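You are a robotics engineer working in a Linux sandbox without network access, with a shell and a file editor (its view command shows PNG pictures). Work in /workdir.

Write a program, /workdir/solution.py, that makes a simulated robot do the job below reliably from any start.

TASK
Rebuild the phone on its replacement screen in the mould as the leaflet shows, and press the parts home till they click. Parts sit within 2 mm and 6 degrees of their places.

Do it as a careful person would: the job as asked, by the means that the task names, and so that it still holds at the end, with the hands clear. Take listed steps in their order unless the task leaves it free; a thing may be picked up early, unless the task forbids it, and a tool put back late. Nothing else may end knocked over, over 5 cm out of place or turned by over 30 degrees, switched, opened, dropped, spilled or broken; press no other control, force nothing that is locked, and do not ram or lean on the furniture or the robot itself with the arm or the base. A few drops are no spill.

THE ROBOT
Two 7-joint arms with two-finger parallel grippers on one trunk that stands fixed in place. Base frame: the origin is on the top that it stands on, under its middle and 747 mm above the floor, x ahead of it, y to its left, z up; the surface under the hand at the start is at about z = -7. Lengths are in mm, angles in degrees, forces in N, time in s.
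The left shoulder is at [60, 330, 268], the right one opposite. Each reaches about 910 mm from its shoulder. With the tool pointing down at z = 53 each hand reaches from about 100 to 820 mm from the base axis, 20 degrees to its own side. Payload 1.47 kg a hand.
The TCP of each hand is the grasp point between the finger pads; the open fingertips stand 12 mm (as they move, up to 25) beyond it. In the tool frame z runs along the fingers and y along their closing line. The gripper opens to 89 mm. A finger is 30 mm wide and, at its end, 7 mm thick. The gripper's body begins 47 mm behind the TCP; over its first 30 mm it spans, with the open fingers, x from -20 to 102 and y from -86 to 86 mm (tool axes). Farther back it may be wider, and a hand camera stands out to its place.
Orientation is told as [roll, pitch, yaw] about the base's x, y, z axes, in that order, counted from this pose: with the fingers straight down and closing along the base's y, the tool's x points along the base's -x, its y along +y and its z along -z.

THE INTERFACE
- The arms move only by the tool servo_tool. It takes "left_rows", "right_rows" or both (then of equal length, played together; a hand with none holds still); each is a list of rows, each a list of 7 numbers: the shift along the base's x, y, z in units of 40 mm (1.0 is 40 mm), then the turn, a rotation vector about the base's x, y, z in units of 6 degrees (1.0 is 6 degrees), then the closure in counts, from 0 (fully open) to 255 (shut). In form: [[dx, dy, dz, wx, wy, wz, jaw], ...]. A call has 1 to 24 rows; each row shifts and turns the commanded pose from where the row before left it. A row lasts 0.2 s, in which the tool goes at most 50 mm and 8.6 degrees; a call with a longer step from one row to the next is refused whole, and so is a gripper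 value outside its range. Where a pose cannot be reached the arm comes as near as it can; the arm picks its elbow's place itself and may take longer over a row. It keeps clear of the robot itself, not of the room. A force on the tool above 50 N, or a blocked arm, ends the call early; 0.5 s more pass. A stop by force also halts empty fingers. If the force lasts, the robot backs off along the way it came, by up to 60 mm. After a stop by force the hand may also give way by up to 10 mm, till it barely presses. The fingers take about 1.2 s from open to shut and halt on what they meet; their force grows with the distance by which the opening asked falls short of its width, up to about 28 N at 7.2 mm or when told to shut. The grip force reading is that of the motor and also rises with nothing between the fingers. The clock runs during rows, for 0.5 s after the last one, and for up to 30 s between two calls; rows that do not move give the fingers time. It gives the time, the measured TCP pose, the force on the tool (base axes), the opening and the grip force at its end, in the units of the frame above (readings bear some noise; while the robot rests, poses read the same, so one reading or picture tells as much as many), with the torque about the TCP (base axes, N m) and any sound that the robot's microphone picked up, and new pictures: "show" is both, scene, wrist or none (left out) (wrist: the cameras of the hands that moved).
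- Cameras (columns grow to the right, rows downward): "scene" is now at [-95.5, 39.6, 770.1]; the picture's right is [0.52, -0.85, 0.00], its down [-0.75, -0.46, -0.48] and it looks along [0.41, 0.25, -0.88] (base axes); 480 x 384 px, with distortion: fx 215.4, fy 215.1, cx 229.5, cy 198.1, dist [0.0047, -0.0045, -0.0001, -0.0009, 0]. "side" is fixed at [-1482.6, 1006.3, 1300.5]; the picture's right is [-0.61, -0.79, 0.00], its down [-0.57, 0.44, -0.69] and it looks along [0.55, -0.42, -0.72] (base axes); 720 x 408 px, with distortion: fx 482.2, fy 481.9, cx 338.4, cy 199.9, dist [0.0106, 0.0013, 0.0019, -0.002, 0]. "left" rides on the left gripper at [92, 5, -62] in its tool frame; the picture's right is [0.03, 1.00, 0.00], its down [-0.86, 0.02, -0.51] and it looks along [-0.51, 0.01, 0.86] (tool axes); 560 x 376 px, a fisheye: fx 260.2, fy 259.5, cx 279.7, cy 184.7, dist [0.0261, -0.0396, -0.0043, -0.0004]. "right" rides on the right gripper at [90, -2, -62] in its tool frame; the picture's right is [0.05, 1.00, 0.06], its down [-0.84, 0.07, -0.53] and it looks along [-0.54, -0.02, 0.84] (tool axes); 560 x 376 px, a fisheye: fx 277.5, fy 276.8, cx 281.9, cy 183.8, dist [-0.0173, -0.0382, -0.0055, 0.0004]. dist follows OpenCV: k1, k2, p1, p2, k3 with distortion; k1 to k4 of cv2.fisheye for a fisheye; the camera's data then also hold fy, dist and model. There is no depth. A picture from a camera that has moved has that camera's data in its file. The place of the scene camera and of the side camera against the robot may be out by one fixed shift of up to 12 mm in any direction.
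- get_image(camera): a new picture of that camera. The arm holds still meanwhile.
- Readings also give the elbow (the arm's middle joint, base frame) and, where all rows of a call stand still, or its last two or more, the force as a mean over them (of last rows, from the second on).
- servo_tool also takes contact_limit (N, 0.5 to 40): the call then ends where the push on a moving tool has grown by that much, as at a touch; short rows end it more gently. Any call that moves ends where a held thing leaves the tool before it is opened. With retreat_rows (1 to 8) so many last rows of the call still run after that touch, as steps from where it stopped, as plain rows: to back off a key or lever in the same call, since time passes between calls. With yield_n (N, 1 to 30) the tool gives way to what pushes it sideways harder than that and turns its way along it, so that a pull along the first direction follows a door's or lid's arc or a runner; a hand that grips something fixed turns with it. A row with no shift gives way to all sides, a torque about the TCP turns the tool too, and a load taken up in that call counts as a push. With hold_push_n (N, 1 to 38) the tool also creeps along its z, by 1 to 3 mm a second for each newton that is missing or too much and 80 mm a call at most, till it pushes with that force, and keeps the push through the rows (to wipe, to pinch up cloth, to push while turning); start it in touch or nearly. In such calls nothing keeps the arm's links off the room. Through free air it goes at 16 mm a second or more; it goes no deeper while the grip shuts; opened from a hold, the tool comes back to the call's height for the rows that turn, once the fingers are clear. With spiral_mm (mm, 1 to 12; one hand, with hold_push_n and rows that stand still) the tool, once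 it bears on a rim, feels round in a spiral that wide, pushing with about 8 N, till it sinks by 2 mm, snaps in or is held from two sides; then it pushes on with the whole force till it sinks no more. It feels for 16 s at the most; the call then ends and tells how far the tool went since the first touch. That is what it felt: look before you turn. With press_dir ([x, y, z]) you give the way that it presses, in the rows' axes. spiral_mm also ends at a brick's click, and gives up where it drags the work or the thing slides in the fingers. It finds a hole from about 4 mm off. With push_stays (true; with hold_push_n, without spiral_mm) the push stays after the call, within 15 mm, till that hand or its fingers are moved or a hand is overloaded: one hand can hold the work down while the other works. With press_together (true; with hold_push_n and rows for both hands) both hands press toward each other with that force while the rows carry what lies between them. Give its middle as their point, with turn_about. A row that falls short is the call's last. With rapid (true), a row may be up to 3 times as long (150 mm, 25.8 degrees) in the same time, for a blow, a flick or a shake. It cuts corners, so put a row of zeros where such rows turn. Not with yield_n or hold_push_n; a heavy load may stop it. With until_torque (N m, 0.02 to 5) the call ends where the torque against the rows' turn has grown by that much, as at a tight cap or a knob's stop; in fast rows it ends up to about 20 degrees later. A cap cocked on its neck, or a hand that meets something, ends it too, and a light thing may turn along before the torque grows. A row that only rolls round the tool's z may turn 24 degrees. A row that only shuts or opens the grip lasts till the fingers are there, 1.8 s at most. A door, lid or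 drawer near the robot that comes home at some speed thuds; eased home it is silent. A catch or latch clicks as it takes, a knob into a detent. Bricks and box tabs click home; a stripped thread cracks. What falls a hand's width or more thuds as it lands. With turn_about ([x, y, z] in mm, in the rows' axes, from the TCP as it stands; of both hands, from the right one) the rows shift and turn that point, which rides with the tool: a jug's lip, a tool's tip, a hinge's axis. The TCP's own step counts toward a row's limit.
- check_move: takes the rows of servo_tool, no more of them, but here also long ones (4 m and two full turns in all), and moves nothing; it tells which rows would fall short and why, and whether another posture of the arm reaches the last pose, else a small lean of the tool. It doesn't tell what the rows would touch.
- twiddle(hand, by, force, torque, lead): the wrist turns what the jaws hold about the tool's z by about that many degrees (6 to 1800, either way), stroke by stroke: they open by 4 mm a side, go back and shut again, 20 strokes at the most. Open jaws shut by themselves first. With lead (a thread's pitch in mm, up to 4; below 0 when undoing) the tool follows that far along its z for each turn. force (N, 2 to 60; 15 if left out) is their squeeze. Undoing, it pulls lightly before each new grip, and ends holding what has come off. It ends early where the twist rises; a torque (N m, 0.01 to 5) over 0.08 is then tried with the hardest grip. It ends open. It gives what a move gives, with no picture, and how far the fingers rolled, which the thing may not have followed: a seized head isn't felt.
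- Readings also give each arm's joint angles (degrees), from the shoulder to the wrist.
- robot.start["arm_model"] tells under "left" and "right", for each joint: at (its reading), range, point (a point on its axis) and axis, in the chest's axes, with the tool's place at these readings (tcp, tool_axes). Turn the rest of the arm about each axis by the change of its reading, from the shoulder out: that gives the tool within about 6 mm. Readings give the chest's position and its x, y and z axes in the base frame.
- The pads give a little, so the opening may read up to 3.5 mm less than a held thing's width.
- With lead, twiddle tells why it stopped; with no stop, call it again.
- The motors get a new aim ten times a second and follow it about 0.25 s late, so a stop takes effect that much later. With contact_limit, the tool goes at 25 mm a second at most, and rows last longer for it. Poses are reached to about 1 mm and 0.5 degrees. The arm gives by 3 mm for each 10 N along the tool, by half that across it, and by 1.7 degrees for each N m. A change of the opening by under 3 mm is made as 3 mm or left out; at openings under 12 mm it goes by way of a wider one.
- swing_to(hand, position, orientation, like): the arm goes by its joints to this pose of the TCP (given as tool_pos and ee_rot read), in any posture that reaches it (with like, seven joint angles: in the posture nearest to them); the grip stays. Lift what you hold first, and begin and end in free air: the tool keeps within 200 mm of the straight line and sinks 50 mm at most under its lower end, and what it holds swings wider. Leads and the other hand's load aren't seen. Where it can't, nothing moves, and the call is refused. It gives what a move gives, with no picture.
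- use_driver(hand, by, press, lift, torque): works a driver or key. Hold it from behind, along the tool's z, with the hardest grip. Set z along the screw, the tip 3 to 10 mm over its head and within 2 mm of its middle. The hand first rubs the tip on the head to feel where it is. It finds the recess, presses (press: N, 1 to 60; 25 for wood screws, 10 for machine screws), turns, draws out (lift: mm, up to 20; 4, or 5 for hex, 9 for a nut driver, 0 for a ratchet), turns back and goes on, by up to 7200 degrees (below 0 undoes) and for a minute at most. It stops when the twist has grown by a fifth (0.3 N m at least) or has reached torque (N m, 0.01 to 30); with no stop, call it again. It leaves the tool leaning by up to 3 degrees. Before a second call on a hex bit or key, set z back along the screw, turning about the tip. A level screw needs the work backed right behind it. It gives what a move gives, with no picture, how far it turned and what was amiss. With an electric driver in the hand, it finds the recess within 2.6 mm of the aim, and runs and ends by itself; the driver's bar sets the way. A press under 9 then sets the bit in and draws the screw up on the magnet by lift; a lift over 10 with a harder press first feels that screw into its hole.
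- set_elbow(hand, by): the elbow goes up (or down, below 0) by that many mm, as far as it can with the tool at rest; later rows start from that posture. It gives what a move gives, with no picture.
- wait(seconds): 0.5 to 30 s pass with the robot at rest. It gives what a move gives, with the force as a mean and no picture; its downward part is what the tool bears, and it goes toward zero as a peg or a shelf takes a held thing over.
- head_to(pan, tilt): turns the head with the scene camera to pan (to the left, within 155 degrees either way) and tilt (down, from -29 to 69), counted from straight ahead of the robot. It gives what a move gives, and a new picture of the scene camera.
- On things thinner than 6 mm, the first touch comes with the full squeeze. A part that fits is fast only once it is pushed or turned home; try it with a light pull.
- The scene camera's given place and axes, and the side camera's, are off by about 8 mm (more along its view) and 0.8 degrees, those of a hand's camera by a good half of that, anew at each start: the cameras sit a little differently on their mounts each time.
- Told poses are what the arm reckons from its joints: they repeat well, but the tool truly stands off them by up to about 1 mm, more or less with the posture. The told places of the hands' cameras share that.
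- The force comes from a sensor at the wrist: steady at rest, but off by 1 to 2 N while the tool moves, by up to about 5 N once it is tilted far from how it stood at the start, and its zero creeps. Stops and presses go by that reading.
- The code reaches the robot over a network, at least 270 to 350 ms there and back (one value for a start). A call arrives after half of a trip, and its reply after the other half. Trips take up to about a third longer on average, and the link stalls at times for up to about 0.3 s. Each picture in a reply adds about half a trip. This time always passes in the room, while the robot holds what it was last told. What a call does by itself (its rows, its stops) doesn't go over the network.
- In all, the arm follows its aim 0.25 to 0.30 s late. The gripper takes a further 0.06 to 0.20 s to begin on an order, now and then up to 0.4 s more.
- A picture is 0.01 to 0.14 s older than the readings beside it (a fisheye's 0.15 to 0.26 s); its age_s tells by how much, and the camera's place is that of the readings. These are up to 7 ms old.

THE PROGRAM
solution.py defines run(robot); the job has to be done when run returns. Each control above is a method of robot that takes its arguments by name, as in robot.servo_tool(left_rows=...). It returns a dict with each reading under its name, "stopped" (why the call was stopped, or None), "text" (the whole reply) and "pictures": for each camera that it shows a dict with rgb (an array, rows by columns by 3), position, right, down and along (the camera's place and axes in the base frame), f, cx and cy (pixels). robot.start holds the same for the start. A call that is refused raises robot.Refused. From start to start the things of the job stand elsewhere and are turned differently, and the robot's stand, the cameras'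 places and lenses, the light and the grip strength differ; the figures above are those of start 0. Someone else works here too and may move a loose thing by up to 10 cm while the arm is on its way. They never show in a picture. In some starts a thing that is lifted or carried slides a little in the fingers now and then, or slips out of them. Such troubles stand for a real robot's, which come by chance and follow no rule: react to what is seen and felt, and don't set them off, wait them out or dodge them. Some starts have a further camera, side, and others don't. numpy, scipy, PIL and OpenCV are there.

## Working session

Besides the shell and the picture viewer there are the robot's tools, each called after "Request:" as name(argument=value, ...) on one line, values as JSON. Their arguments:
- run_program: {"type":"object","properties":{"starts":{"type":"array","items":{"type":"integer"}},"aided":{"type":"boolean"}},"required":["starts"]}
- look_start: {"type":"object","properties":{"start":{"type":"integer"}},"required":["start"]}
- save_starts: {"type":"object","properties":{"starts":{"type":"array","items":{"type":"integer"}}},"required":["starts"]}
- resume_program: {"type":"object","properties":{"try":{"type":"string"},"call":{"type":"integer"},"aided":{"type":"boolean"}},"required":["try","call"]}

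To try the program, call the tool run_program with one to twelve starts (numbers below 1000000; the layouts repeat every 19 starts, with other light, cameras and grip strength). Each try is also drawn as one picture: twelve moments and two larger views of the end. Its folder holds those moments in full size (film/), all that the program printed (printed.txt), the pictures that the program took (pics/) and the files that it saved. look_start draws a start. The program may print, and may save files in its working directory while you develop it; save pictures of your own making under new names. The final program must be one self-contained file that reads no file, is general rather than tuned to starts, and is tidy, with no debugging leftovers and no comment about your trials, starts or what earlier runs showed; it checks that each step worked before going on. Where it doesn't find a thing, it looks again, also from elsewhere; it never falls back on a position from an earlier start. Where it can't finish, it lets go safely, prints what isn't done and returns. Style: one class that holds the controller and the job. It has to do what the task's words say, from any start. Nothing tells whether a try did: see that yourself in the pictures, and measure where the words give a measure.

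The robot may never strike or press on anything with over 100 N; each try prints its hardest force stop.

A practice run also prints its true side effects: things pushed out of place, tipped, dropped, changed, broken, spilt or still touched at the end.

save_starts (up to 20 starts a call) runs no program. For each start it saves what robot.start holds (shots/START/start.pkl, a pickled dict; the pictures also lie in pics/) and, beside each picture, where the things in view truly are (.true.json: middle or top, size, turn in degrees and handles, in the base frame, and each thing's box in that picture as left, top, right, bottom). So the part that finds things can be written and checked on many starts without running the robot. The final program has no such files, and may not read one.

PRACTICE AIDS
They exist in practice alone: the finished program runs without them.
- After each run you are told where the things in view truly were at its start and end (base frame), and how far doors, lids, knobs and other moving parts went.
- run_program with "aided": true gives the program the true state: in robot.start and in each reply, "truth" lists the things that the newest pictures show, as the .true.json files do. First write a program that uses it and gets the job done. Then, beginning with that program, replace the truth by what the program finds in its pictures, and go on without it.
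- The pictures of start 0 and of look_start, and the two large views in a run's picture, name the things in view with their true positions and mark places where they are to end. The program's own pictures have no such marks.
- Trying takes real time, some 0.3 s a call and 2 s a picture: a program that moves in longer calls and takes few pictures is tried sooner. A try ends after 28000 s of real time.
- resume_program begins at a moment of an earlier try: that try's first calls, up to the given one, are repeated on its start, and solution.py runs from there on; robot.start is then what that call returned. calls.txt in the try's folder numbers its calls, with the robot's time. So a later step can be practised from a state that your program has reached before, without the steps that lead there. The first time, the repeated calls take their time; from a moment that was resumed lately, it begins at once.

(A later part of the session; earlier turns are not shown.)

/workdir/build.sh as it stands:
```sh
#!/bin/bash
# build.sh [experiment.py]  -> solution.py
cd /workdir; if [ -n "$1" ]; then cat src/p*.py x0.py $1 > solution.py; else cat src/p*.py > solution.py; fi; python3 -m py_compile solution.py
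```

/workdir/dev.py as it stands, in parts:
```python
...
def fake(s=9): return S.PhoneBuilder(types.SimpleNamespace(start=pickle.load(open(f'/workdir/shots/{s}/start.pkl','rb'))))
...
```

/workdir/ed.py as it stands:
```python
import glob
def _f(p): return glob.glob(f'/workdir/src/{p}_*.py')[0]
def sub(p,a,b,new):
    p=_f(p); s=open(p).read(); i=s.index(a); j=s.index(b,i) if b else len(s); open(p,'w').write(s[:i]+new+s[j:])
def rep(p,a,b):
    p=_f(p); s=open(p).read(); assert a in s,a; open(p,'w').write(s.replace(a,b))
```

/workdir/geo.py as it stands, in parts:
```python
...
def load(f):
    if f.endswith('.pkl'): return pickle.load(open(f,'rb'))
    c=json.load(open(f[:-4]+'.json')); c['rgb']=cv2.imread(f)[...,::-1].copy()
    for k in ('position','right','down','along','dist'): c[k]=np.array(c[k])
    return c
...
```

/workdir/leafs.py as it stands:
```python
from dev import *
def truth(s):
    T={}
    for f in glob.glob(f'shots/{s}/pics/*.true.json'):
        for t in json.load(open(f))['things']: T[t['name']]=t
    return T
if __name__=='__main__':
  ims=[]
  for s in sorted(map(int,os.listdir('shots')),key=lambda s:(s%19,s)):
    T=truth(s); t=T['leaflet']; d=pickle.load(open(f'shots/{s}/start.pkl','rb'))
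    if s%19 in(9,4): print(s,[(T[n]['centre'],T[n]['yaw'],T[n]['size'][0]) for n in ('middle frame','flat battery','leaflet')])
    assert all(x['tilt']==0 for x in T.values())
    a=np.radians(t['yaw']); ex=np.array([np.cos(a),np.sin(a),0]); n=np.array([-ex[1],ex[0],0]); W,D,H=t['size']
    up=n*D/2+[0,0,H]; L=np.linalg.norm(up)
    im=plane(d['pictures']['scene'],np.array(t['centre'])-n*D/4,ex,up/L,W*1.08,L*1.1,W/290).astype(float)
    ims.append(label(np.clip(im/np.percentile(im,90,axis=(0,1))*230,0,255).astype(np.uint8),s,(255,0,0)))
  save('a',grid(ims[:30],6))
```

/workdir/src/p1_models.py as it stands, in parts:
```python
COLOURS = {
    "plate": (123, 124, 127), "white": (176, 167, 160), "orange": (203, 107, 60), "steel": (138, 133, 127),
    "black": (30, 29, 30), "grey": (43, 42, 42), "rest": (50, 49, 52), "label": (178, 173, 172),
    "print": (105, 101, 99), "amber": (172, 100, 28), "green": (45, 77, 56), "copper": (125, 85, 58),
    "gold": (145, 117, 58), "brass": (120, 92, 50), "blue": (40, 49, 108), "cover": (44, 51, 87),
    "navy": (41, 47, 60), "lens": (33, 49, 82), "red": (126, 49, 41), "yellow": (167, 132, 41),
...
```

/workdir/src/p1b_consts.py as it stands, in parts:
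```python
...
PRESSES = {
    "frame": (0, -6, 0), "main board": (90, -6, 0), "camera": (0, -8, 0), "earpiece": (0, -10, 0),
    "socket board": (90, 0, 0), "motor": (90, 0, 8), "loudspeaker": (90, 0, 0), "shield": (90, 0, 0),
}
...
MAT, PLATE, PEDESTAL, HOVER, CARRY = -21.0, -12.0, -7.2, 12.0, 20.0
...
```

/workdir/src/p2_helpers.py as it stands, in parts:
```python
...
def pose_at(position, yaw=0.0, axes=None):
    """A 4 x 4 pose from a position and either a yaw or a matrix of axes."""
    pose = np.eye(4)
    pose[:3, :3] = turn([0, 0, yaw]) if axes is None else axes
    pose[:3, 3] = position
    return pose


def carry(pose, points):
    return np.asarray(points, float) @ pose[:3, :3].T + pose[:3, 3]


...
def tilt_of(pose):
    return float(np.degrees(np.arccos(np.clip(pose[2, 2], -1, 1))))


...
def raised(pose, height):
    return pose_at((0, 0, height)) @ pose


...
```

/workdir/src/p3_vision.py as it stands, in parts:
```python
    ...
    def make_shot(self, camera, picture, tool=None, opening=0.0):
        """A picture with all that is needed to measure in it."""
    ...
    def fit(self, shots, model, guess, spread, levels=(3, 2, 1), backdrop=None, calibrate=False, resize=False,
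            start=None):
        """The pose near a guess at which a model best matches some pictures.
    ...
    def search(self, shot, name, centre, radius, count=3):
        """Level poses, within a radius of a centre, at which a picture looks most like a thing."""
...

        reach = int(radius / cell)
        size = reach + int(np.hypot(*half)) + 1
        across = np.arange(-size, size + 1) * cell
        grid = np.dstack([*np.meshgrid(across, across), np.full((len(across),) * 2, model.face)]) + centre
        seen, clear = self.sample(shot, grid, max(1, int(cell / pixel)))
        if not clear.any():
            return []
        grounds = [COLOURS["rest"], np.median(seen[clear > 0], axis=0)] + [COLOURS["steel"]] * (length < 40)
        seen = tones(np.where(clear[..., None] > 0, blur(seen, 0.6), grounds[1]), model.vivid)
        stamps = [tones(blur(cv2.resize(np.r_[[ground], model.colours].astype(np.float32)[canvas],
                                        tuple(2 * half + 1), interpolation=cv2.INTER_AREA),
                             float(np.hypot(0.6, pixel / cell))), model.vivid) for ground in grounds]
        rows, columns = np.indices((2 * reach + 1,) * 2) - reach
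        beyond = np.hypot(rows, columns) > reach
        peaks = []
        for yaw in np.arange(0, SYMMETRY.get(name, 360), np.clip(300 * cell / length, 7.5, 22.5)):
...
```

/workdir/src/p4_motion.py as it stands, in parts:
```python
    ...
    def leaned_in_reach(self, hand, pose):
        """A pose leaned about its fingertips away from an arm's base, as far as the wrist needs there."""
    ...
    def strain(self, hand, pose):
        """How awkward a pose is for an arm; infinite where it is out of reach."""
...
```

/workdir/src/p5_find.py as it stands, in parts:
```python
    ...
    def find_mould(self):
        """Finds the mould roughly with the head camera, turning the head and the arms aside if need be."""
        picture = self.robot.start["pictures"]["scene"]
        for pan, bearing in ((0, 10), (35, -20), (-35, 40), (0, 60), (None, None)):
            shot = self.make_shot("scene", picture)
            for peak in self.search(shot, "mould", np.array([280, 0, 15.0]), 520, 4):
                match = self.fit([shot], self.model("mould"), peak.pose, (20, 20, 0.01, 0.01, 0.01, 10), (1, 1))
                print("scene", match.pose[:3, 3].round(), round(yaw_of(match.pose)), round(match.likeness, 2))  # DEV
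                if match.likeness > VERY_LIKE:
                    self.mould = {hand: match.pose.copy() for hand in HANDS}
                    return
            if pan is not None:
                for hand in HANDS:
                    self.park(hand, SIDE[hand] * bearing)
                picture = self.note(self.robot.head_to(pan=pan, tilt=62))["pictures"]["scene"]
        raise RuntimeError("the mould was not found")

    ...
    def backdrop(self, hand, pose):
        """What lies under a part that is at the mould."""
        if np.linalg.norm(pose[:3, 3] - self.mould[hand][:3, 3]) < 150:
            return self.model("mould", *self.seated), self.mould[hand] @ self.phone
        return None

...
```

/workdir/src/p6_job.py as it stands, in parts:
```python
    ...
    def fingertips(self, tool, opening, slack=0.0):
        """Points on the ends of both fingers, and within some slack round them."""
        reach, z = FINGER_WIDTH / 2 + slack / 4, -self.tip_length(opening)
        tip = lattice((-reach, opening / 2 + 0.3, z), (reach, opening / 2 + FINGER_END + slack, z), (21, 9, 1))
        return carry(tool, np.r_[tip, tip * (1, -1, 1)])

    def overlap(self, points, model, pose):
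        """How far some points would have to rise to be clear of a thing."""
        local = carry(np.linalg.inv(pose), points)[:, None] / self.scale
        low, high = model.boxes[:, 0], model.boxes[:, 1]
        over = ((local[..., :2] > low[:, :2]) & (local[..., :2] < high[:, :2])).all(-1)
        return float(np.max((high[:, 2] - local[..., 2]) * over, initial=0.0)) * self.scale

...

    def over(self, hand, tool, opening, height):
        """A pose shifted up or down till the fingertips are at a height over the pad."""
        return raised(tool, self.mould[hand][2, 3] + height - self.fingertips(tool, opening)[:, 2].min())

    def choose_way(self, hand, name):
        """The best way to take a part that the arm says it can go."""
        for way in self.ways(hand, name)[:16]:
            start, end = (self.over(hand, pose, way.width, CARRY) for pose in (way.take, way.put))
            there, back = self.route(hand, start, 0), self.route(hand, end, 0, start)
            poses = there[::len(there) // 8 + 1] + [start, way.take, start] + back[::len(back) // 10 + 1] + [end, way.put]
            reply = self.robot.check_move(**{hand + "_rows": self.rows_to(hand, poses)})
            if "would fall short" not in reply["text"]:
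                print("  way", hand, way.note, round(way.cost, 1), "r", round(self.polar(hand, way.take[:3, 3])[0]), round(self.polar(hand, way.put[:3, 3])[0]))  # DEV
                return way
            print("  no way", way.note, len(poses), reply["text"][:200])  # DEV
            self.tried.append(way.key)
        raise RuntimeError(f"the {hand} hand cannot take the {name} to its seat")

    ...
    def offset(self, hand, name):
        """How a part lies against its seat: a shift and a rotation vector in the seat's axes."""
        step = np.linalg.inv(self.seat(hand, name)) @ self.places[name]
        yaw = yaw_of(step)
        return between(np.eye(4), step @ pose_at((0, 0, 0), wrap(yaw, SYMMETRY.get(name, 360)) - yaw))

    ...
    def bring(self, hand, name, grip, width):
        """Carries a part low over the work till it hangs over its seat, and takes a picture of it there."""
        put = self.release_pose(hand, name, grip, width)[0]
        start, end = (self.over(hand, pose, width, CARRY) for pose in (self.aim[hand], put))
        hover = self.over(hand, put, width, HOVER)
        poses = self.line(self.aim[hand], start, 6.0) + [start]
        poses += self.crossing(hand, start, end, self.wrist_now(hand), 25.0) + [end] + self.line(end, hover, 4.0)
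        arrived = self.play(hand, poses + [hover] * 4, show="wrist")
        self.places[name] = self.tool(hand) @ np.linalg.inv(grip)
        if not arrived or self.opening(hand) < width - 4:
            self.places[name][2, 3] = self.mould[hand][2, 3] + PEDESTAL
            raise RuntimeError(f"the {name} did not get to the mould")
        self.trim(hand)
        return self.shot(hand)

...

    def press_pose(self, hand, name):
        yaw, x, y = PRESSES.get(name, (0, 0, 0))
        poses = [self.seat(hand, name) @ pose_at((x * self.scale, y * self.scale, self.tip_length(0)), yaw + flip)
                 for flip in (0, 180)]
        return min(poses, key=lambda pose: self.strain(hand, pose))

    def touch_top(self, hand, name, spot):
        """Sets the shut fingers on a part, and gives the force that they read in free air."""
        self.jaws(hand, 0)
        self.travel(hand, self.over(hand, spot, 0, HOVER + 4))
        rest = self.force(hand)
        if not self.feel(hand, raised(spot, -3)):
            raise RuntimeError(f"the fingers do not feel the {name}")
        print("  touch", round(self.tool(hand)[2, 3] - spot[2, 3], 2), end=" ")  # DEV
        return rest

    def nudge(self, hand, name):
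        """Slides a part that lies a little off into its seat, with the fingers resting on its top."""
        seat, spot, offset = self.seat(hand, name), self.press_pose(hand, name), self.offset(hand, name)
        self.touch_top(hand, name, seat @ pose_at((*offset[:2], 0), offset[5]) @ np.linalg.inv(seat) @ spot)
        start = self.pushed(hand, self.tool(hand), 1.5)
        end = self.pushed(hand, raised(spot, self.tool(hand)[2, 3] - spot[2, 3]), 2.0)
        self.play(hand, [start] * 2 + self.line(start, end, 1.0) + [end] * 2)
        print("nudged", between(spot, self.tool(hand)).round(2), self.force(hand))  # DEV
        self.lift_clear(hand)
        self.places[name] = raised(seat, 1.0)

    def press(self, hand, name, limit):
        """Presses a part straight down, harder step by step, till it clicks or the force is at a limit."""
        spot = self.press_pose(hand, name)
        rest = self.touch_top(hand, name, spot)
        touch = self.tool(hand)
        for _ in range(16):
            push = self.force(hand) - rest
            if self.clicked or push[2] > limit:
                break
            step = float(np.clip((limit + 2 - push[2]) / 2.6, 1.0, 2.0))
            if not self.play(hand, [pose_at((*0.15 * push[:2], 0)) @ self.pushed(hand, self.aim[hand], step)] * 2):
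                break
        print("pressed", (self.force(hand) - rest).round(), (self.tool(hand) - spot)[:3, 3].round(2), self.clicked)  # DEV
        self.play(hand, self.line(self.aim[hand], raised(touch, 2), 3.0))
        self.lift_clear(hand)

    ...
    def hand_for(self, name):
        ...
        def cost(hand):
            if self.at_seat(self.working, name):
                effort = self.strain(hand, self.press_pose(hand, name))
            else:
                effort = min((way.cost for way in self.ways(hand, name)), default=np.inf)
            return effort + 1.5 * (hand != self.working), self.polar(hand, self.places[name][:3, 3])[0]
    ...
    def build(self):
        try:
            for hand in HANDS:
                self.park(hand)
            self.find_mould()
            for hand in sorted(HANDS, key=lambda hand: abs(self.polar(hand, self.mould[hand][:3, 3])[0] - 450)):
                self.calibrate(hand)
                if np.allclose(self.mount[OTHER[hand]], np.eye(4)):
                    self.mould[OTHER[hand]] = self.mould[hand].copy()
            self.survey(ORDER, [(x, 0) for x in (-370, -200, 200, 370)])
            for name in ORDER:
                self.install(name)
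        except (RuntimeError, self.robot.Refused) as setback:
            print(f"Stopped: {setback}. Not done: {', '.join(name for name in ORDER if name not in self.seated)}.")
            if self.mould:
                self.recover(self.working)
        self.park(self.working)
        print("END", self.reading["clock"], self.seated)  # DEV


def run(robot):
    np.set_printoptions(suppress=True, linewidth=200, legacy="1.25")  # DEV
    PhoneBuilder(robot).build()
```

```bash
cd /workdir && python3 - <<'EOF'
from ed import *
rep('p6','''        start, end = (self.over(hand, pose, width, CARRY) for pose in (self.aim[hand], put))
        hover = self.over(hand, put, width, HOVER)
''','''        load = carry(np.linalg.inv(grip), self.model(name).corners * self.scale)
        start, end, hover = (self.over(hand, pose, width, height, load)
                             for pose, height in ((self.aim[hand], CARRY), (put, CARRY), (put, HOVER)))
''')
sub('p6','    def over(','    def choose_way(','''    def over(self, hand, tool, opening, height, load=((0, 0, 0),)):
        """A pose shifted up or down till the fingertips, and the corners of a load, are a height over the pad."""
        points = np.r_[self.fingertips(tool, opening), carry(tool, load)]
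        return raised(tool, self.mould[hand][2, 3] + height - points[:, 2].min())

''')
sub('p6','    def press_pose(','    def touch_top(','''    def press_pose(self, hand, name):
        """The pose in which the shut fingers rest on the top of a seated part and on nothing else, and its cost."""
        yaw, x, y = PRESSES.get(name, (0, 0, 0))
        seat, model, options = self.seat(hand, name), self.model(name), []
        top = carry(seat, np.r_[model.boxes[0].mean(0)[:2], model.corners[:, 2].max()] * self.scale)
        for quarter in range(4):
            pose = seat @ pose_at((x * self.scale, y * self.scale, 30), yaw + 90 * quarter)
            pose = self.leaned_in_reach(hand, pose)
            tips = self.fingertips(pose, 0)
            lowest = tips[tips[:, 2] < tips[:, 2].min() + 0.3].mean(0)
            pose[:3, 3] += (top - lowest) * ((1, 1, 1) if tilt_of(pose) > 1.5 else (0, 0, 1))
            rubbing = self.overlap(self.fingertips(pose, 0, 0.5), *self.backdrop(hand, seat))
            options.append((pose, self.strain(hand, pose) + 3 * rubbing + quarter % 2))
        return min(options, key=lambda option: option[1])

''')
rep('p6','seat, spot, offset = self.seat(hand, name), self.press_pose(hand, name), self.offset(hand, name)','seat, spot, offset = self.seat(hand, name), self.press_pose(hand, name)[0], self.offset(hand, name)')
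rep('p6','        spot = self.press_pose(hand, name)\n','        spot = self.press_pose(hand, name)[0]\n')
rep('p6','effort = self.strain(hand, self.press_pose(hand, name))','effort = self.press_pose(hand, name)[1]')
rep('p6','raised(spot, -3)','raised(spot, -4)')
EOF
cat > u15.py <<'EOF'
from leafs import *
MM=pickle.load(open('moulds.pkl','rb')); o=[]
for s in sorted(map(int,os.listdir('shots')))[int(sys.argv[1])::2]:
    B=fake(s); sh=B.make_shot('scene',B.robot.start['pictures']['scene'])
    o.append('%d:'%s+'/'.join('%.2f%s'%(m.likeness,'*' if np.linalg.norm(m.pose[:2,3]-MM[s%19][:2,3])<40 else '') for m in [B.fit([sh],B.model('mould'),p.pose,(20,20,.01,.01,.01,10),(1,1)) for p in B.search(sh,'mould',np.array([280,0,15.]),520,3)]))
print('  '.join(o))
EOF
python3 u15.py 0 > o1.txt & python3 u15.py 1 > o2.txt; wait; cat o1.txt o2.txt
```

```text
Traceback (most recent call last):
  File "/workdir/u15.py", line 5, in <module>
    o.append('%d:'%s+'/'.join('%.2f%s'%(m.likeness,'*' if np.linalg.norm(m.pose[:2,3]-MM[s%19][:2,3])<40 else '') for m in [B.fit([sh],B.model('mould'),p.pose,(20,20,.01,.01,.01,10),(1,1)) for p in B.search(sh,'mould',np.array([280,0,15.]),520,3)]))
                                                                                                                                                                                                      ~~~~~~~~^^^^^^^^^^^^^^^^^^^^^^^^^^^^^^^^^^^^^^^^
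  File "<string>", line 560, in search
TypeError: can't multiply sequence by non-int of type 'numpy.bool'
Traceback (most recent call last):
  File "/workdir/u15.py", line 5, in <module>
    o.append('%d:'%s+'/'.join('%.2f%s'%(m.likeness,'*' if np.linalg.norm(m.pose[:2,3]-MM[s%19][:2,3])<40 else '') for m in [B.fit([sh],B.model('mould'),p.pose,(20,20,.01,.01,.01,10),(1,1)) for p in B.search(sh,'mould',np.array([280,0,15.]),520,3)]))
                                                                                                                                                                                                      ~~~~~~~~^^^^^^^^^^^^^^^^^^^^^^^^^^^^^^^^^^^^^^^^
  File "<string>", line 560, in search
TypeError: can't multiply sequence by non-int of type 'numpy.bool'
```

```bash
cd /workdir && python3 - <<'EOF'
from ed import *
rep('p3','''grounds = [COLOURS["rest"], np.median(seen[clear > 0], axis=0)] + [COLOURS["steel"]] * (length < 40)''','''grounds = [COLOURS["rest"], np.median(seen[clear > 0], axis=0), COLOURS["steel"]][:3 if length < 40 else 2]''')
EOF
python3 u15.py 0 > o1.txt & python3 u15.py 1 > o2.txt; wait; cat o1.txt o2.txt
```

```text
0:0.87*/0.43/0.47  2:0.94*/0.25/0.43  4:0.95*/0.50/0.36  6:0.55/0.95*/0.22  8:0.91*/0.44/0.49  10:0.42/0.95*/0.43  12:0.91*/0.32/0.33  14:0.92*/0.42/0.21  16:0.94*/0.44/0.22  18:0.95*/0.39/0.44  22:0.94*/0.53/0.25  28:0.45/0.94*/0.41  33:0.94*/0.49/0.25  41:0.93*/0.49/0.56  47:0.93*/0.40/0.40  66:0.96*/0.59/0.57
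1:0.87*/0.28/0.27  3:0.92*/0.57/0.27  5:0.95*/0.47/0.17  7:0.94*/0.40/0.40  9:0.94*/0.44/0.40  11:0.44/0.91*/0.34  13:0.95*/0.40/0.24  15:0.93*/0.40/0.27  17:0.90*/0.40/0.50  20:0.46/0.88*/0.43  23:0.95*/0.53/0.55  29:0.58/0.95*/0.51  39:0.92*/0.50/0.35  42:0.91*/0.41/0.25  48:0.93*/0.43/0.47
```

```bash
cd /workdir && python3 - <<'EOF'
from ed import *
rep('p5','np.array([280, 0, 15.0]), 520, 4)','np.array([280, 0, 15.0]), 520, 6)')
rep('p6','''        print("END", self.reading["clock"], self.seated)  # DEV
''','''        print("END", self.reading["clock"], self.seated)  # DEV
''')
rep('p6','''    np.set_printoptions(suppress=True, linewidth=200, legacy="1.25")  # DEV
''','''    np.set_printoptions(suppress=True, linewidth=200, legacy="1.25")  # DEV
    import builtins; log = open("log.txt", "w", buffering=1)  # DEV
    def tee(*a, **k): builtins.print(*a, **k, file=log); str(a[0]).startswith(("Trying", "Stopped", "!!!", "END")) and builtins.print(*a)  # DEV
    globals()["print"] = tee  # DEV
''')
rep('p6','print("END", self.reading["clock"], self.seated)','print("END", self.reading["clock"], len(self.seated))')
EOF
./build.sh
```

```text
(no output)
```

Request:
run_program(starts=[9,0,3,13,18,2], aided=true)

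```text
start 9: the program ran to its end; ended at 1453 s after 468 calls; force stops 1, the hardest at 50 N; side effects: none; picture: runs/036_start9/film.png
truly, at the start (base frame, mm): replacement screen middle [357.0, 187.0, 11.0], turned 38.0 degrees; small earpiece middle [220.0, -326.0, 12.0], turned -82.0 degrees; coin motor middle [217.0, -382.0, 12.0], turned -84.0 degrees; middle frame middle [310.0, 268.0, 12.0], turned -134.0 degrees; green main board middle [313.0, -304.0, 11.0], turned -95.0 degrees; square camera middle [304.0, -399.0, 13.0], turned -93.0 degrees; blue socket board middle [222.0, -269.0, 11.0], turned 85.0 degrees; black loudspeaker middle [228.0, -203.0, 12.0], turned -89.0 degrees; flat battery middle [319.0, -217.0, 12.0], turned 86.0 degrees; steel shield middle [309.0, -351.0, 11.0], turned -94.0 degrees; blue rear cover middle [248.0, 343.0, 9.0], turned 34.0 degrees; leaflet middle [544.0, -41.0, 128.0], turned -90.0 degrees
truly, at the end (base frame, mm): replacement screen middle [289.0, -5.0, 18.0], turned -88.0 degrees; middle frame middle [289.0, -5.0, 21.0], turned -87.0 degrees; green main board middle [290.0, -45.0, 21.0], turned -88.0 degrees; blue socket board middle [292.0, 41.0, 21.0], turned -88.0 degrees; black loudspeaker middle [292.0, 41.0, 24.0], turned -87.0 degrees; flat battery middle [288.0, 2.0, 23.0], turned -88.0 degrees; steel shield middle [290.0, -38.0, 24.0], turned -86.0 degrees; blue rear cover middle [289.0, -5.0, 25.0], turned -88.0 degrees
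!!!!! NOT SEATED cover
END 1452.9 11

start 0: the program ran to its end; ended at 1338 s after 435 calls; force stops 0; side effects: none; picture: runs/036_start0/film.png
truly, at the start (base frame, mm): replacement screen middle [263.0, 535.0, 10.0], turned 166.0 degrees; small earpiece middle [193.0, -14.0, 10.0], turned 91.0 degrees; coin motor middle [295.0, -57.0, 10.0], turned 88.0 degrees; middle frame middle [248.0, 445.0, 10.0], turned 145.0 degrees; green main board middle [267.0, 38.0, 10.0], turned -52.0 degrees; square camera middle [214.0, -66.0, 11.0], turned -93.0 degrees; blue socket board middle [174.0, 45.0, 10.0], turned 126.0 degrees; black loudspeaker middle [159.0, 108.0, 10.0], turned 101.0 degrees; flat battery middle [241.0, 114.0, 11.0], turned -73.0 degrees; steel shield middle [283.0, -13.0, 9.0], turned -84.0 degrees; blue rear cover middle [280.0, 618.0, 7.0], turned -17.0 degrees; shell rest middle [262.0, 531.0, 1.0], turned -102.0 degrees; leaflet middle [536.0, 251.0, 117.0], turned -73.0 degrees; component rest middle [225.0, 29.0, 1.0], turned -73.0 degrees; battery carton middle [594.0, 679.0, 88.0], turned -103.0 degrees; battery carton middle [596.0, 688.0, 50.0], turned -109.0 degrees
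truly, at the end (base frame, mm): replacement screen middle [294.0, 284.0, 15.0], turned -91.0 degrees; middle frame middle [294.0, 284.0, 18.0], turned -91.0 degrees; green main board middle [294.0, 244.0, 19.0], turned -90.0 degrees; flat battery middle [294.0, 291.0, 20.0], turned -91.0 degrees; steel shield middle [294.0, 251.0, 21.0], turned -90.0 degrees; blue rear cover middle [294.0, 284.0, 22.0], turned -90.0 degrees; leaflet middle [536.0, 251.0, 117.0], turned -73.0 degrees
END 1337.9 11

start 3: the program ran to its end; ended at 1462 s after 473 calls; force stops 0; side effects: none; picture: runs/036_start3/film.png
truly, at the start (base frame, mm): replacement screen middle [144.0, -64.0, 12.0], turned 135.0 degrees; small earpiece middle [428.0, 350.0, 13.0], turned -137.0 degrees; coin motor middle [439.0, 237.0, 13.0], turned 48.0 degrees; middle frame middle [81.0, -135.0, 13.0], turned 140.0 degrees; green main board middle [503.0, 304.0, 13.0], turned -148.0 degrees; square camera middle [388.0, 313.0, 14.0], turned 47.0 degrees; blue socket board middle [517.0, 433.0, 13.0], turned 41.0 degrees; black loudspeaker middle [471.0, 389.0, 13.0], turned 65.0 degrees; flat battery middle [571.0, 358.0, 14.0], turned 21.0 degrees; steel shield middle [470.0, 269.0, 13.0], turned -161.0 degrees; blue rear cover middle [213.0, 10.0, 10.0], turned 140.0 degrees; leaflet middle [582.0, 71.0, 122.0], turned -137.0 degrees; component rest middle [483.0, 340.0, 4.0], turned -137.0 degrees
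truly, at the end (base frame, mm): replacement screen middle [295.0, 176.0, 20.0], turned -130.0 degrees; small earpiece middle [260.0, 135.0, 25.0], turned -133.0 degrees; coin motor middle [310.0, 225.0, 25.0], turned -76.0 degrees; middle frame middle [295.0, 176.0, 23.0], turned -130.0 degrees; green main board middle [268.0, 144.0, 24.0], turned -130.0 degrees; square camera middle [274.0, 125.0, 26.0], turned 140.0 degrees; blue socket board middle [331.0, 209.0, 24.0], turned -130.0 degrees; black loudspeaker middle [331.0, 209.0, 27.0], turned -130.0 degrees; flat battery middle [299.0, 181.0, 25.0], turned -130.0 degrees; steel shield middle [273.0, 149.0, 28.0], turned -130.0 degrees; blue rear cover middle [295.0, 176.0, 28.0], turned -130.0 degrees
Trying again: the camera has been moved.
Trying again: the loudspeaker did not get to the mould.
Trying again: something is in the way of the shield.
Trying again: something is in the way of the shield.
Trying again: the fingers missed the shield.
Trying again: something is in the way of the shield.
!!!!! NOT SEATED shield
END 1462.2 11

start 13: the program ran to its end; ended at 2911 s after 871 calls; force stops 0; side effects: none; picture: runs/036_start13/film.png
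truly, at the start (base frame, mm): replacement screen middle [257.0, 383.0, 6.0], turned -7.0 degrees; small earpiece middle [219.0, -52.0, 8.0], turned -85.0 degrees; coin motor middle [224.0, -108.0, 8.0], turned -71.0 degrees; middle frame middle [234.0, 484.0, 7.0], turned 17.0 degrees; green main board middle [298.0, -17.0, 8.0], turned -85.0 degrees; square camera middle [305.0, -113.0, 9.0], turned -63.0 degrees; blue socket board middle [210.0, 68.0, 8.0], turned -67.0 degrees; black loudspeaker middle [211.0, 10.0, 8.0], turned -74.0 degrees; flat battery middle [292.0, 70.0, 9.0], turned -90.0 degrees; steel shield middle [303.0, -67.0, 8.0], turned 86.0 degrees; blue rear cover middle [207.0, 578.0, 4.0], turned -164.0 degrees; leaflet middle [470.0, 100.0, 118.0], turned -86.0 degrees; component rest middle [257.0, -15.0, -1.0], turned -85.0 degrees; shell rest middle [234.0, 479.0, -2.0], turned -76.0 degrees
truly, at the end (base frame, mm): replacement screen middle [186.0, 232.0, 14.0], turned -93.0 degrees; middle frame middle [186.0, 232.0, 17.0], turned -93.0 degrees; green main board middle [184.0, 191.0, 18.0], turned -91.0 degrees; blue socket board middle [194.0, 280.0, 19.0], turned -94.0 degrees; black loudspeaker middle [194.0, 280.0, 23.0], turned -92.0 degrees; flat battery middle [187.0, 239.0, 19.0], turned -92.0 degrees; steel shield middle [185.0, 197.0, 20.0], turned -92.0 degrees; blue rear cover middle [186.0, 232.0, 22.0], turned -92.0 degrees; leaflet middle [470.0, 100.0, 118.0], turned -86.0 degrees
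Trying again: the fingers do not feel the frame.
Trying again: the camera has been moved.
!!!!! NOT SEATED camera
Trying again: the left hand does not get to its place.
Trying again: the left hand does not get to its place.
Trying again: the left hand does not get to its place.
Trying again: the left hand does not get to its place.
Trying again: the left hand does not get to its place.
Trying again: the left hand does not get to its place.
Trying again: the left hand does not get to its place.
Trying again: the left hand does not get to its place.
!!!!! NOT SEATED socket board
Trying again: the motor did not get to the mould.
Trying again: the left hand does not get to its place.
Trying again: the left hand does not get to its place.
Trying again: the left hand does not get to its place.
Trying again: the left hand does not get to its place.
Trying again: the left hand does not get to its place.
Trying again: the left hand does not get to its place.
Trying again: the left hand does not get to its place.
!!!!! NOT SEATED motor
Trying again: the left hand does not get to its place.
Trying again: the left hand does not get to its place.
Trying again: the left hand does not get to its place.
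Trying again: the left hand does not get to its place.
Trying again: the left hand does not get to its place.
Trying again: the left hand does not get to its place.
Trying again: the left hand does not get to its place.
Trying again: the left hand does not get to its place.
!!!!! NOT SEATED loudspeaker
Trying again: the cover did not get to the mould.
!!!!! NOT SEATED cover
END 2910.5 11

start 18: the program ran to its end; ended at 1516 s after 494 calls; force stops 0; side effects: none; picture: runs/036_start18/film.png
truly, at the start (base frame, mm): replacement screen middle [210.0, -246.0, 16.0], turned -161.0 degrees; small earpiece middle [268.0, 327.0, 16.0], turned 99.0 degrees; coin motor middle [259.0, 387.0, 16.0], turned 89.0 degrees; middle frame middle [200.0, -142.0, 16.0], turned 0.0 degrees; green main board middle [179.0, 289.0, 16.0], turned 100.0 degrees; square camera middle [163.0, 386.0, 17.0], turned 102.0 degrees; blue socket board middle [278.0, 258.0, 16.0], turned -99.0 degrees; black loudspeaker middle [288.0, 194.0, 16.0], turned -73.0 degrees; flat battery middle [193.0, 198.0, 17.0], turned 96.0 degrees; steel shield middle [172.0, 329.0, 16.0], turned -72.0 degrees; blue rear cover middle [230.0, -348.0, 13.0], turned 3.0 degrees; leaflet middle [538.0, -45.0, 123.0], turned -94.0 degrees; shell rest middle [215.0, -245.0, 7.0], turned 97.0 degrees; battery carton middle [578.0, 453.0, 95.0], turned -53.0 degrees; battery carton middle [573.0, 461.0, 56.0], turned -59.0 degrees
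truly, at the end (base frame, mm): replacement screen middle [280.0, 13.0, 22.0], turned -86.0 degrees; small earpiece middle [284.0, -39.0, 26.0], turned -89.0 degrees; coin motor middle [257.0, 58.0, 26.0], turned 66.0 degrees; middle frame middle [280.0, 13.0, 25.0], turned -86.0 degrees; green main board middle [283.0, -28.0, 26.0], turned -86.0 degrees; blue socket board middle [283.0, 61.0, 26.0], turned -84.0 degrees; black loudspeaker middle [283.0, 61.0, 28.0], turned -86.0 degrees; flat battery middle [280.0, 20.0, 27.0], turned -86.0 degrees; steel shield middle [283.0, -21.0, 28.0], turned -86.0 degrees; blue rear cover middle [280.0, 13.0, 29.0], turned -86.0 degrees
Trying again: the camera has been moved.
Trying again: the camera has been moved.
Trying again: the camera has been moved.
Trying again: the camera has been moved.
Trying again: the camera has been moved.
Trying again: the camera has been moved.
Trying again: the camera has been moved.
Trying again: the camera has been moved.
Trying again: the camera has been moved.
!!!!! NOT SEATED camera
Trying again: the socket board did not get to the mould.
END 1515.9 11

start 2: the program ran to its end; ended at 2744 s after 850 calls; force stops 0; side effects: none; picture: runs/036_start2/film.png
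truly, at the start (base frame, mm): replacement screen middle [301.0, -339.0, 12.0], turned -173.0 degrees; small earpiece middle [330.0, 107.0, 13.0], turned 45.0 degrees; coin motor middle [325.0, 224.0, 13.0], turned 41.0 degrees; middle frame middle [308.0, -434.0, 12.0], turned -173.0 degrees; green main board middle [247.0, 149.0, 12.0], turned 36.0 degrees; square camera middle [380.0, 153.0, 14.0], turned -117.0 degrees; blue socket board middle [280.0, 60.0, 12.0], turned 19.0 degrees; black loudspeaker middle [229.0, 6.0, 13.0], turned 71.0 degrees; flat battery middle [170.0, 77.0, 14.0], turned 47.0 degrees; steel shield middle [284.0, 188.0, 12.0], turned 33.0 degrees; blue rear cover middle [317.0, -525.0, 9.0], turned -176.0 degrees; battery carton middle [583.0, 223.0, 90.0], turned -98.0 degrees; battery carton middle [584.0, 232.0, 52.0], turned -104.0 degrees; shell rest middle [307.0, -429.0, 3.0], turned 95.0 degrees; battery carton middle [583.0, 223.0, 15.0], turned -97.0 degrees; leaflet middle [599.0, -155.0, 123.0], turned -90.0 degrees
truly, at the end (base frame, mm): replacement screen middle [276.0, -144.0, 18.0], turned -89.0 degrees; middle frame middle [276.0, -144.0, 21.0], turned -89.0 degrees; green main board middle [277.0, -184.0, 22.0], turned -88.0 degrees; blue socket board middle [282.0, -97.0, 22.0], turned -88.0 degrees; black loudspeaker middle [282.0, -97.0, 25.0], turned -89.0 degrees; flat battery middle [276.0, -137.0, 23.0], turned -89.0 degrees; steel shield middle [273.0, -49.0, -3.0], turned -89.0 degrees; blue rear cover middle [277.0, -144.0, 27.0], turned -89.0 degrees
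Trying again: the camera has been moved.
Trying again: the camera has been moved.
Trying again: the camera has been moved.
Trying again: the camera has been moved.
Trying again: the camera has been moved.
Trying again: the camera has been moved.
Trying again: the camera has been moved.
!!!!! NOT SEATED camera
Trying again: the earpiece did not get to the mould.
!!!!! NOT SEATED earpiece
Trying again: the fingers missed the socket board.
Trying again: the fingers missed the socket board.
Trying again: the fingers missed the socket board.
Trying again: the shield did not get to the mould.
Trying again: the fingers missed the shield.
Trying again: the fingers missed the shield.
Trying again: the fingers missed the shield.
Trying again: the fingers missed the shield.
Trying again: the fingers missed the shield.
!!!!! NOT SEATED shield
Trying again: the cover did not get to the mould.
!!!!! NOT SEATED cover
END 2744.1 11
```

```bash
cd /workdir
cat > lg.sh <<'EOF'
#!/bin/bash
# lg.sh RUN [from-part] [to-part]
f=$(ls -d /workdir/runs/$1)/log.txt
sed -E 's/ +\| [0-9.]+ (stopped: )?touch.*//; s/ +\| [0-9.]+ / |/; s/  +/ /g; s/\[ /[/g; s/ \]/]/g; s/off guess //; s/(^| |\[|-)0\./\1./g' $f | grep -v '^\s*$' | awk -v a="== $2" -v b="== $3" 'BEGIN{p=(a=="== ")} b!="== "&&index($0,b)==1{p=0} a!="== "&&index($0,a)==1{p=1} p' | cut -c1-${W:-200}
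EOF
chmod +x lg.sh; ./lg.sh 036_start9
```

```text
scene [300. -16. 15.] -87 .94
cal left [.92, .89, .91, .9, .93, .92] [288.52 -4.49 16.4] -87.86 [1.3 4.86 -4. -.31 .05 -.03] .9806 .82
cal right [.92, .91, .93, .94, .95, .89] [288.2 -4.29 16.45] -87.66 [-6.79 -4.02 -7.29 -.4 -.24 -.22] .9772 .84
survey {'screen': (0.93, 356, 189, 38), 'frame': (0.93, 309, 269, -135), 'main board': (0.93, 313, -303, -98), 'camera': (0.91, 304, -397, 22), 'socket board': (0.84, 221, -267, 82), 'loudspeaker': (0
== screen 205.1
 locate screen right [.88, .22] [-.5 -1.4 -.1 . -. .1] z -7.38
 way right (0, 0, 0, 0, 0, .0, .0, 0) 1.6 r 597 398
 last look .87 1.0 [-.09 .17 -.01] grip False [-.36 .75 .2] 55.7 56.0 [-.3 -.1 .2]
 held .78 .98 [-.43 .39 -.11 -. -. -.09] phone [. . .] put 0 True [.07 -.2 3.8] fall .0
 locate screen right [.83, .06] [.2 -. -1.2 -. . .1] z -.1
 offset [.11 -.05 -.1 -. . .] phone [. . .]
 touch .61 pressed [-1. -1. 11.] [.06 .08 .41] False
 locate screen right [.84, .06] [-. .2 -. -. . -.1] z -.04
 offset [. .08 -.04 -. . -.05] phone [. . .]
== frame 327.3
 locate frame right [.88, .29] [-.2 1. -.4 . . 1.1] z -7.27
 way right (0, 0, 0, 0, 0, .0, .0, 0) .7 r 649 398
 last look .89 1.0 [-.02 -.06 -.08] grip False [-.09 .3 -.36] 55.7 56.0 [-.4 -.2 .4]
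 held .82 .98 [-.19 .03 -.21 . -. -.26] phone [. . .] put 0 True [-.01 -. 1.5] fall .0
 locate frame right [.85, .37] [.3 . .1 . . .3] z 3.2
 offset [.18 -.16 1.15 . . .29] phone [. . .]
 touch -.06 |heard: snap
pressed [-2. -2. 20.] [-.18 -.07 -1.76] True
 locate frame right [.87, .38] [-.3 .1 -1.2 . . -.1] z 2.1
 offset [-.09 .12 .04 . . .15] phone [. . .]
== main board 435.0
 locate main board right [.86, .2] [-.1 .1 -.5 -. . 2.8] z -7.21
 way right (0, 0, 0, 0, 0, 5.5, .0, 0) 2.8 r 257 378
 last look .75 1.0 [.62 .01 .08] grip False [-.09 -.17 -.04] 49.8 50.5 [-.7 .1 .4]
 held .7 .94 [.67 -.12 -.03 -. -. .21] phone [.08 .04 .04] put 0 True [.35 .18 .75] fall 5.6
 locate main board right [.85, .26] [.4 -.1 .1 . -. -.7] z 4.18
 offset [.14 .23 .96 -. -. -.79] phone [.04 -.03 .08]
 touch 2.25 |heard: snap
pressed [-. -2. 17.] [-.14 -.09 .65] True
 locate main board right [.85, .25] [-.5 -.1 -1.6 . . .2] z 2.56
 offset [-.08 .05 -.67 -. -. -.61] phone [-.18 .05 .06]
== camera 514.2
 locate camera right [.89, .9] [-. -.8 -.2 -. -. 64.2] z -7.07
 way right (0, 0, 0, 0, 0, 4.2, .0, 0) 2.1 r 254 371
 last look .6 1.0 [.01 .02 .] grip False [-.11 .14 -.12] 10.5 10.5 [-.2 .1 -.2]
 held .11 .7 [-.94 .01 -.04 .02 5.2 -.02] phone [-.12 .07 .08] put 2 False [-. .05 .59] fall 4.4
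 locate camera right [.9, .84] [.3 .4 .4 . -. -7.4] z 4.55
 offset [.14 .19 1.33 -.01 -. -7.53] phone [-.11 .01 .15]
 touch 2.24 |heard: snap
pressed [-1. . 10.] [1.24 .7 .54] True
 locate camera right [.9, .82] [-.2 -.2 -.6 . . -2.2] z 3.86
 offset [-.14 .22 .64 -.01 -. -9.67] phone [-.14 -.07 .13]
== earpiece 599.9
 locate earpiece right [.94, .34] [-.7 -.6 -.2 -. -. 8.7] z -7.04
 way right (0, 180, 180, -15, 0, 4.2, .0, 15) 7.0 r 160 359
 last look .77 1.0 [.06 -.22 -.02] grip False [-.36 .63 -.65] 6.8 6.8 [.3 -2. .3]
 held .59 .57 [.02 -.24 -.01 . -. -.] phone [-.07 -.48 .03] put 0 False [.23 -.16 .19] fall 4.9
 locate earpiece right [.93, .03] [.2 . -1.4 -. . -.1] z 2.82
 offset [.55 -.14 -.4 -.01 -.01 -.1] phone [-.3 -.04 .01]
 touch .78 pressed [-1. -1. 9.] [.6 .11 .58] False
 locate earpiece right [.9, .08] [-.1 .1 .1 -. . .1] z 2.91
 offset [.61 -.06 -.31 -.01 -.01 .03] phone [-.31 . .08]
== socket board 672.9
 locate socket board left [.86, .32] [-.7 -.1 .2 . -. 1.9] z -6.92
 way left (0, 180, 0, 3, 0, 4.7, .0, 3) 4.4 r 620 369
 last look .88 1.0 [-.07 -.25 .07] grip False [.81 .8 -1.17] 16.8 17.2 [-.2 3.1 1.5]
 held .74 .84 [-.16 -.02 -.02 . . .24] phone [.14 -.35 .09] put 0 False [.01 -.15 -.23] fall 5.9
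 locate socket board left [.87, .2] [-.6 .7 -.1 . -. -1.1] z 4.29
 offset [.1 .8 1.06 -.01 -.01 -1.2] phone [.05 -.02 .04]
 touch 1.51 |heard: snap
pressed [-1. . 12.] [.09 .76 .41] True
 locate socket board left [.85, .27] [-.1 -.2 -1. . -. .4] z 3.33
 offset [-.04 .41 .1 -.01 -.01 -.78] phone [.07 .04 -.01]
== motor 799.6
 locate motor right [.93, .93] [.7 -1.8 -.2 . -. -.4] z -7.21
 way right (0, 0, 60, -12, 3, 4.3, .0, 12) 6.7 r 163 425
 last look .82 1.0 [-.34 .17 .] grip False [-.74 -.02 .13] 9.5 9.2 [-.8 -.7 1.]
 held .58 .76 [-.02 1.81 .32 -. -. .] phone [-.09 .51 -.31] put 0 True [.6 .23 .25] fall 4.1
 locate motor right [.89, .89] [.7 -.2 -1.3 . . -10.5] z 3.01
 offset [.64 .06 -.21 -.02 -.01 .24] phone [.05 .23 -.04]
 touch .72 pressed [-. -2. 9.] [.38 .16 .42] False
 locate motor right [.89, .89] [.2 -. -.4 . . -8.8] z 2.75
 offset [.63 -.04 -.47 -.02 -.01 .49] phone [.09 .18 -.02]
== loudspeaker 903.8
 locate loudspeaker right [.94, .52] [1.6 -.8 -.1 . . 1.1] z -7.11
 way right (0, 0, 0, -3, 0, 2.5, .0, 3) 2.2 r 207 435
 last look .92 1.0 [.13 .15 -.02] grip False [-.87 -.01 .74] 32.1 32.5 [-1.5 .1 1.5]
 held .73 .92 [.67 .27 -.32 . . -.37] phone [.48 .04 .14] put 1 True [.11 -.44 -.82] fall 1.4
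 locate loudspeaker right [.82, .34] [-.3 -.1 .1 . . .2] z 6.49
 offset [-.51 -.01 1.21 -.02 -.01 .22] phone [.17 .06 .03]
 touch 2.39 |heard: snap
 |stopped in row 2 (right hand): the force on the tool passed its limit at 50 N (the readings are from after the stop); the commanded pose is now the measured one
pressed [-1. -. 2.] [-.94 -.34 .79] True
 locate loudspeaker right [.84, .19] [.8 -.2 -1.3 . . .1] z 5.24
 offset [.01 -.1 -.04 -.02 -.01 .23] phone [.3 .08 .11]
== battery 990.9
 locate battery right [.87, .26] [-.8 .3 -.2 -. -. 3.6] z -7.19
 way right (0, 0, 0, 0, 0, .9, .0, 0) .4 r 282 403
 last look .82 1.0 [.46 .06 .04] grip False [.36 -.43 .3] 45.3 45.5 [-.6 .2 .2]
 held .58 .94 [-.85 .06 .07 . -. -.14] phone [.49 .03 .02] put 0 True [.13 .28 1.07] fall .7
 locate battery right [.79, .11] [.3 .1 -.3 -. . -.] z 3.92
 offset [.22 .15 .69 -.02 -.01 -.12] phone [.17 .07 .09]
 touch 2.2 |heard: snap
pressed [-2. -1. 14.] [-.31 -.09 .8] True
 locate battery right [.8, .16] [-.4 . -1.1 . . .1] z 2.83
 offset [.08 .15 -.39 -.02 -.02 -.07] phone [.09 .1 .13]
== shield 1073.3
 locate shield right [.83, .44] [.3 1. -. -. -. 4.1] z -6.87
 way right (0, 180, 0, 0, 0, 3.6, .0, 0) 1.8 r 246 369
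 last look .92 1.0 [.3 -.1 .13] grip False [-.28 -.66 .12] 17.8 18.0 [-.8 -.1 .7]
 held .77 .9 [-.13 -.09 .13 -. . -.31] phone [.03 -.23 .39] put 0 True [.2 .92 .6] fall 3.7
 locate shield right [.73, .26, .74, .46, .73, .46] [.1 -.5 .9 -. -. .7] z 7.14
 offset [-.06 -.22 1.78 -.02 -.02 .93] phone [.06 .06 .18]
 touch 2.32 |heard: snap
pressed [-2. -. 13.] [-.3 -.46 .92] True
 locate shield right [.78, .27] [-.3 .1 -1. -. -. .] z 6.09
 offset [-.13 .04 .73 -.02 -.02 1.] phone [.01 .11 .14]
== cover 1156.9
 locate cover left [.14, .45, .73, .1, .76] [-6.5 .5 -2.3 . . -3.3] z -9.57
 way left (0, 180, 0, -6, 0, .0, .0, 6) 1.9 r 191 407
 last look .71 1.0 [.11 -.3 -.12] grip False [.25 .12 -.23] 55.7 56.0 [-.6 -.5 .7]
 held .67 .98 [-.77 .03 -.48 -. . -.08] phone [-1.04 .13 .15] put 0 True [.07 -.85 2.95] fall .0
 locate cover left [.73, .58, .72, .11, .72, .13] [1.5 .2 -. -. -. -.1] z 6.17
 offset [1.28 -.14 .89 -.02 -.01 -.04] phone [-.93 .25 .23]
 touch 1.71 nudged [-1. -.07 1.41 .02 .21 -.11] [-1.7 -2. 3.5]
 locate cover left [.72, .57, .71, .06, .72, .08] [1. -. . -. -. -.3] z 6.23
 offset [.93 .39 .96 -.02 -.01 -.07] phone [-.93 -.06 .07]
 touch 1.55 |heard: snap
pressed [-1. . 13.] [.45 -.7 -.05] True
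 locate cover left [.75, .6] [.6 -. -1.1 -. -. .1] z 4.99
 offset [1.47 .41 -.28 -.02 -.01 .39] phone [-.91 -.09 -.27]
 touch .34 pressed [-. -. .] [.49 -.03 .34] True
 locate cover left [.73, .57, .73, .08, .73, .1] [-.2 -. -. -. -. -.] z 4.93
 offset [1.48 .49 -.35 -.02 -.01 .49] phone [-1.04 -.07 -.39]
 touch .39 pressed [. . .] [-.51 -.31 .39] True
 locate cover left [.74, .59, .74, .07, .75, .1] [. -. -.1 -. -. -.] z 4.77
 offset [1.67 .42 -.51 -.02 -.01 .58] phone [-1.13 -.02 -.49]
 touch .07 pressed [. -. .] [.24 -.58 .07] True
 locate cover left [.74, .59, .73, .03, .73, .1] [.1 -.1 .1 . -. .2] z 4.85
 offset [1.83 .23 -.42 -.02 -.01 .81] phone [-1.24 .07 -.54]
 touch .12 pressed [-. -. .] [.35 -.24 .12] True
 locate cover left [.74, .59, .74, .03, .74, .11] [.2 .1 -.2 . -. -.] z 4.68
 offset [2. .23 -.59 -.02 -.01 .84] phone [-1.36 .12 -.6]
 touch .21 pressed [. -. .] [.13 .12 .21] True
 locate cover left [.74, .59, .73, .05, .74, .09] [-.3 -. .3 . -. -.] z 4.88
 offset [2.06 .12 -.39 -.02 -.01 .9] phone [-1.54 .2 -.67]
 touch .11 pressed [. . .] [.48 .57 .11] True
!!!!! NOT SEATED cover
END 1452.9 11
```

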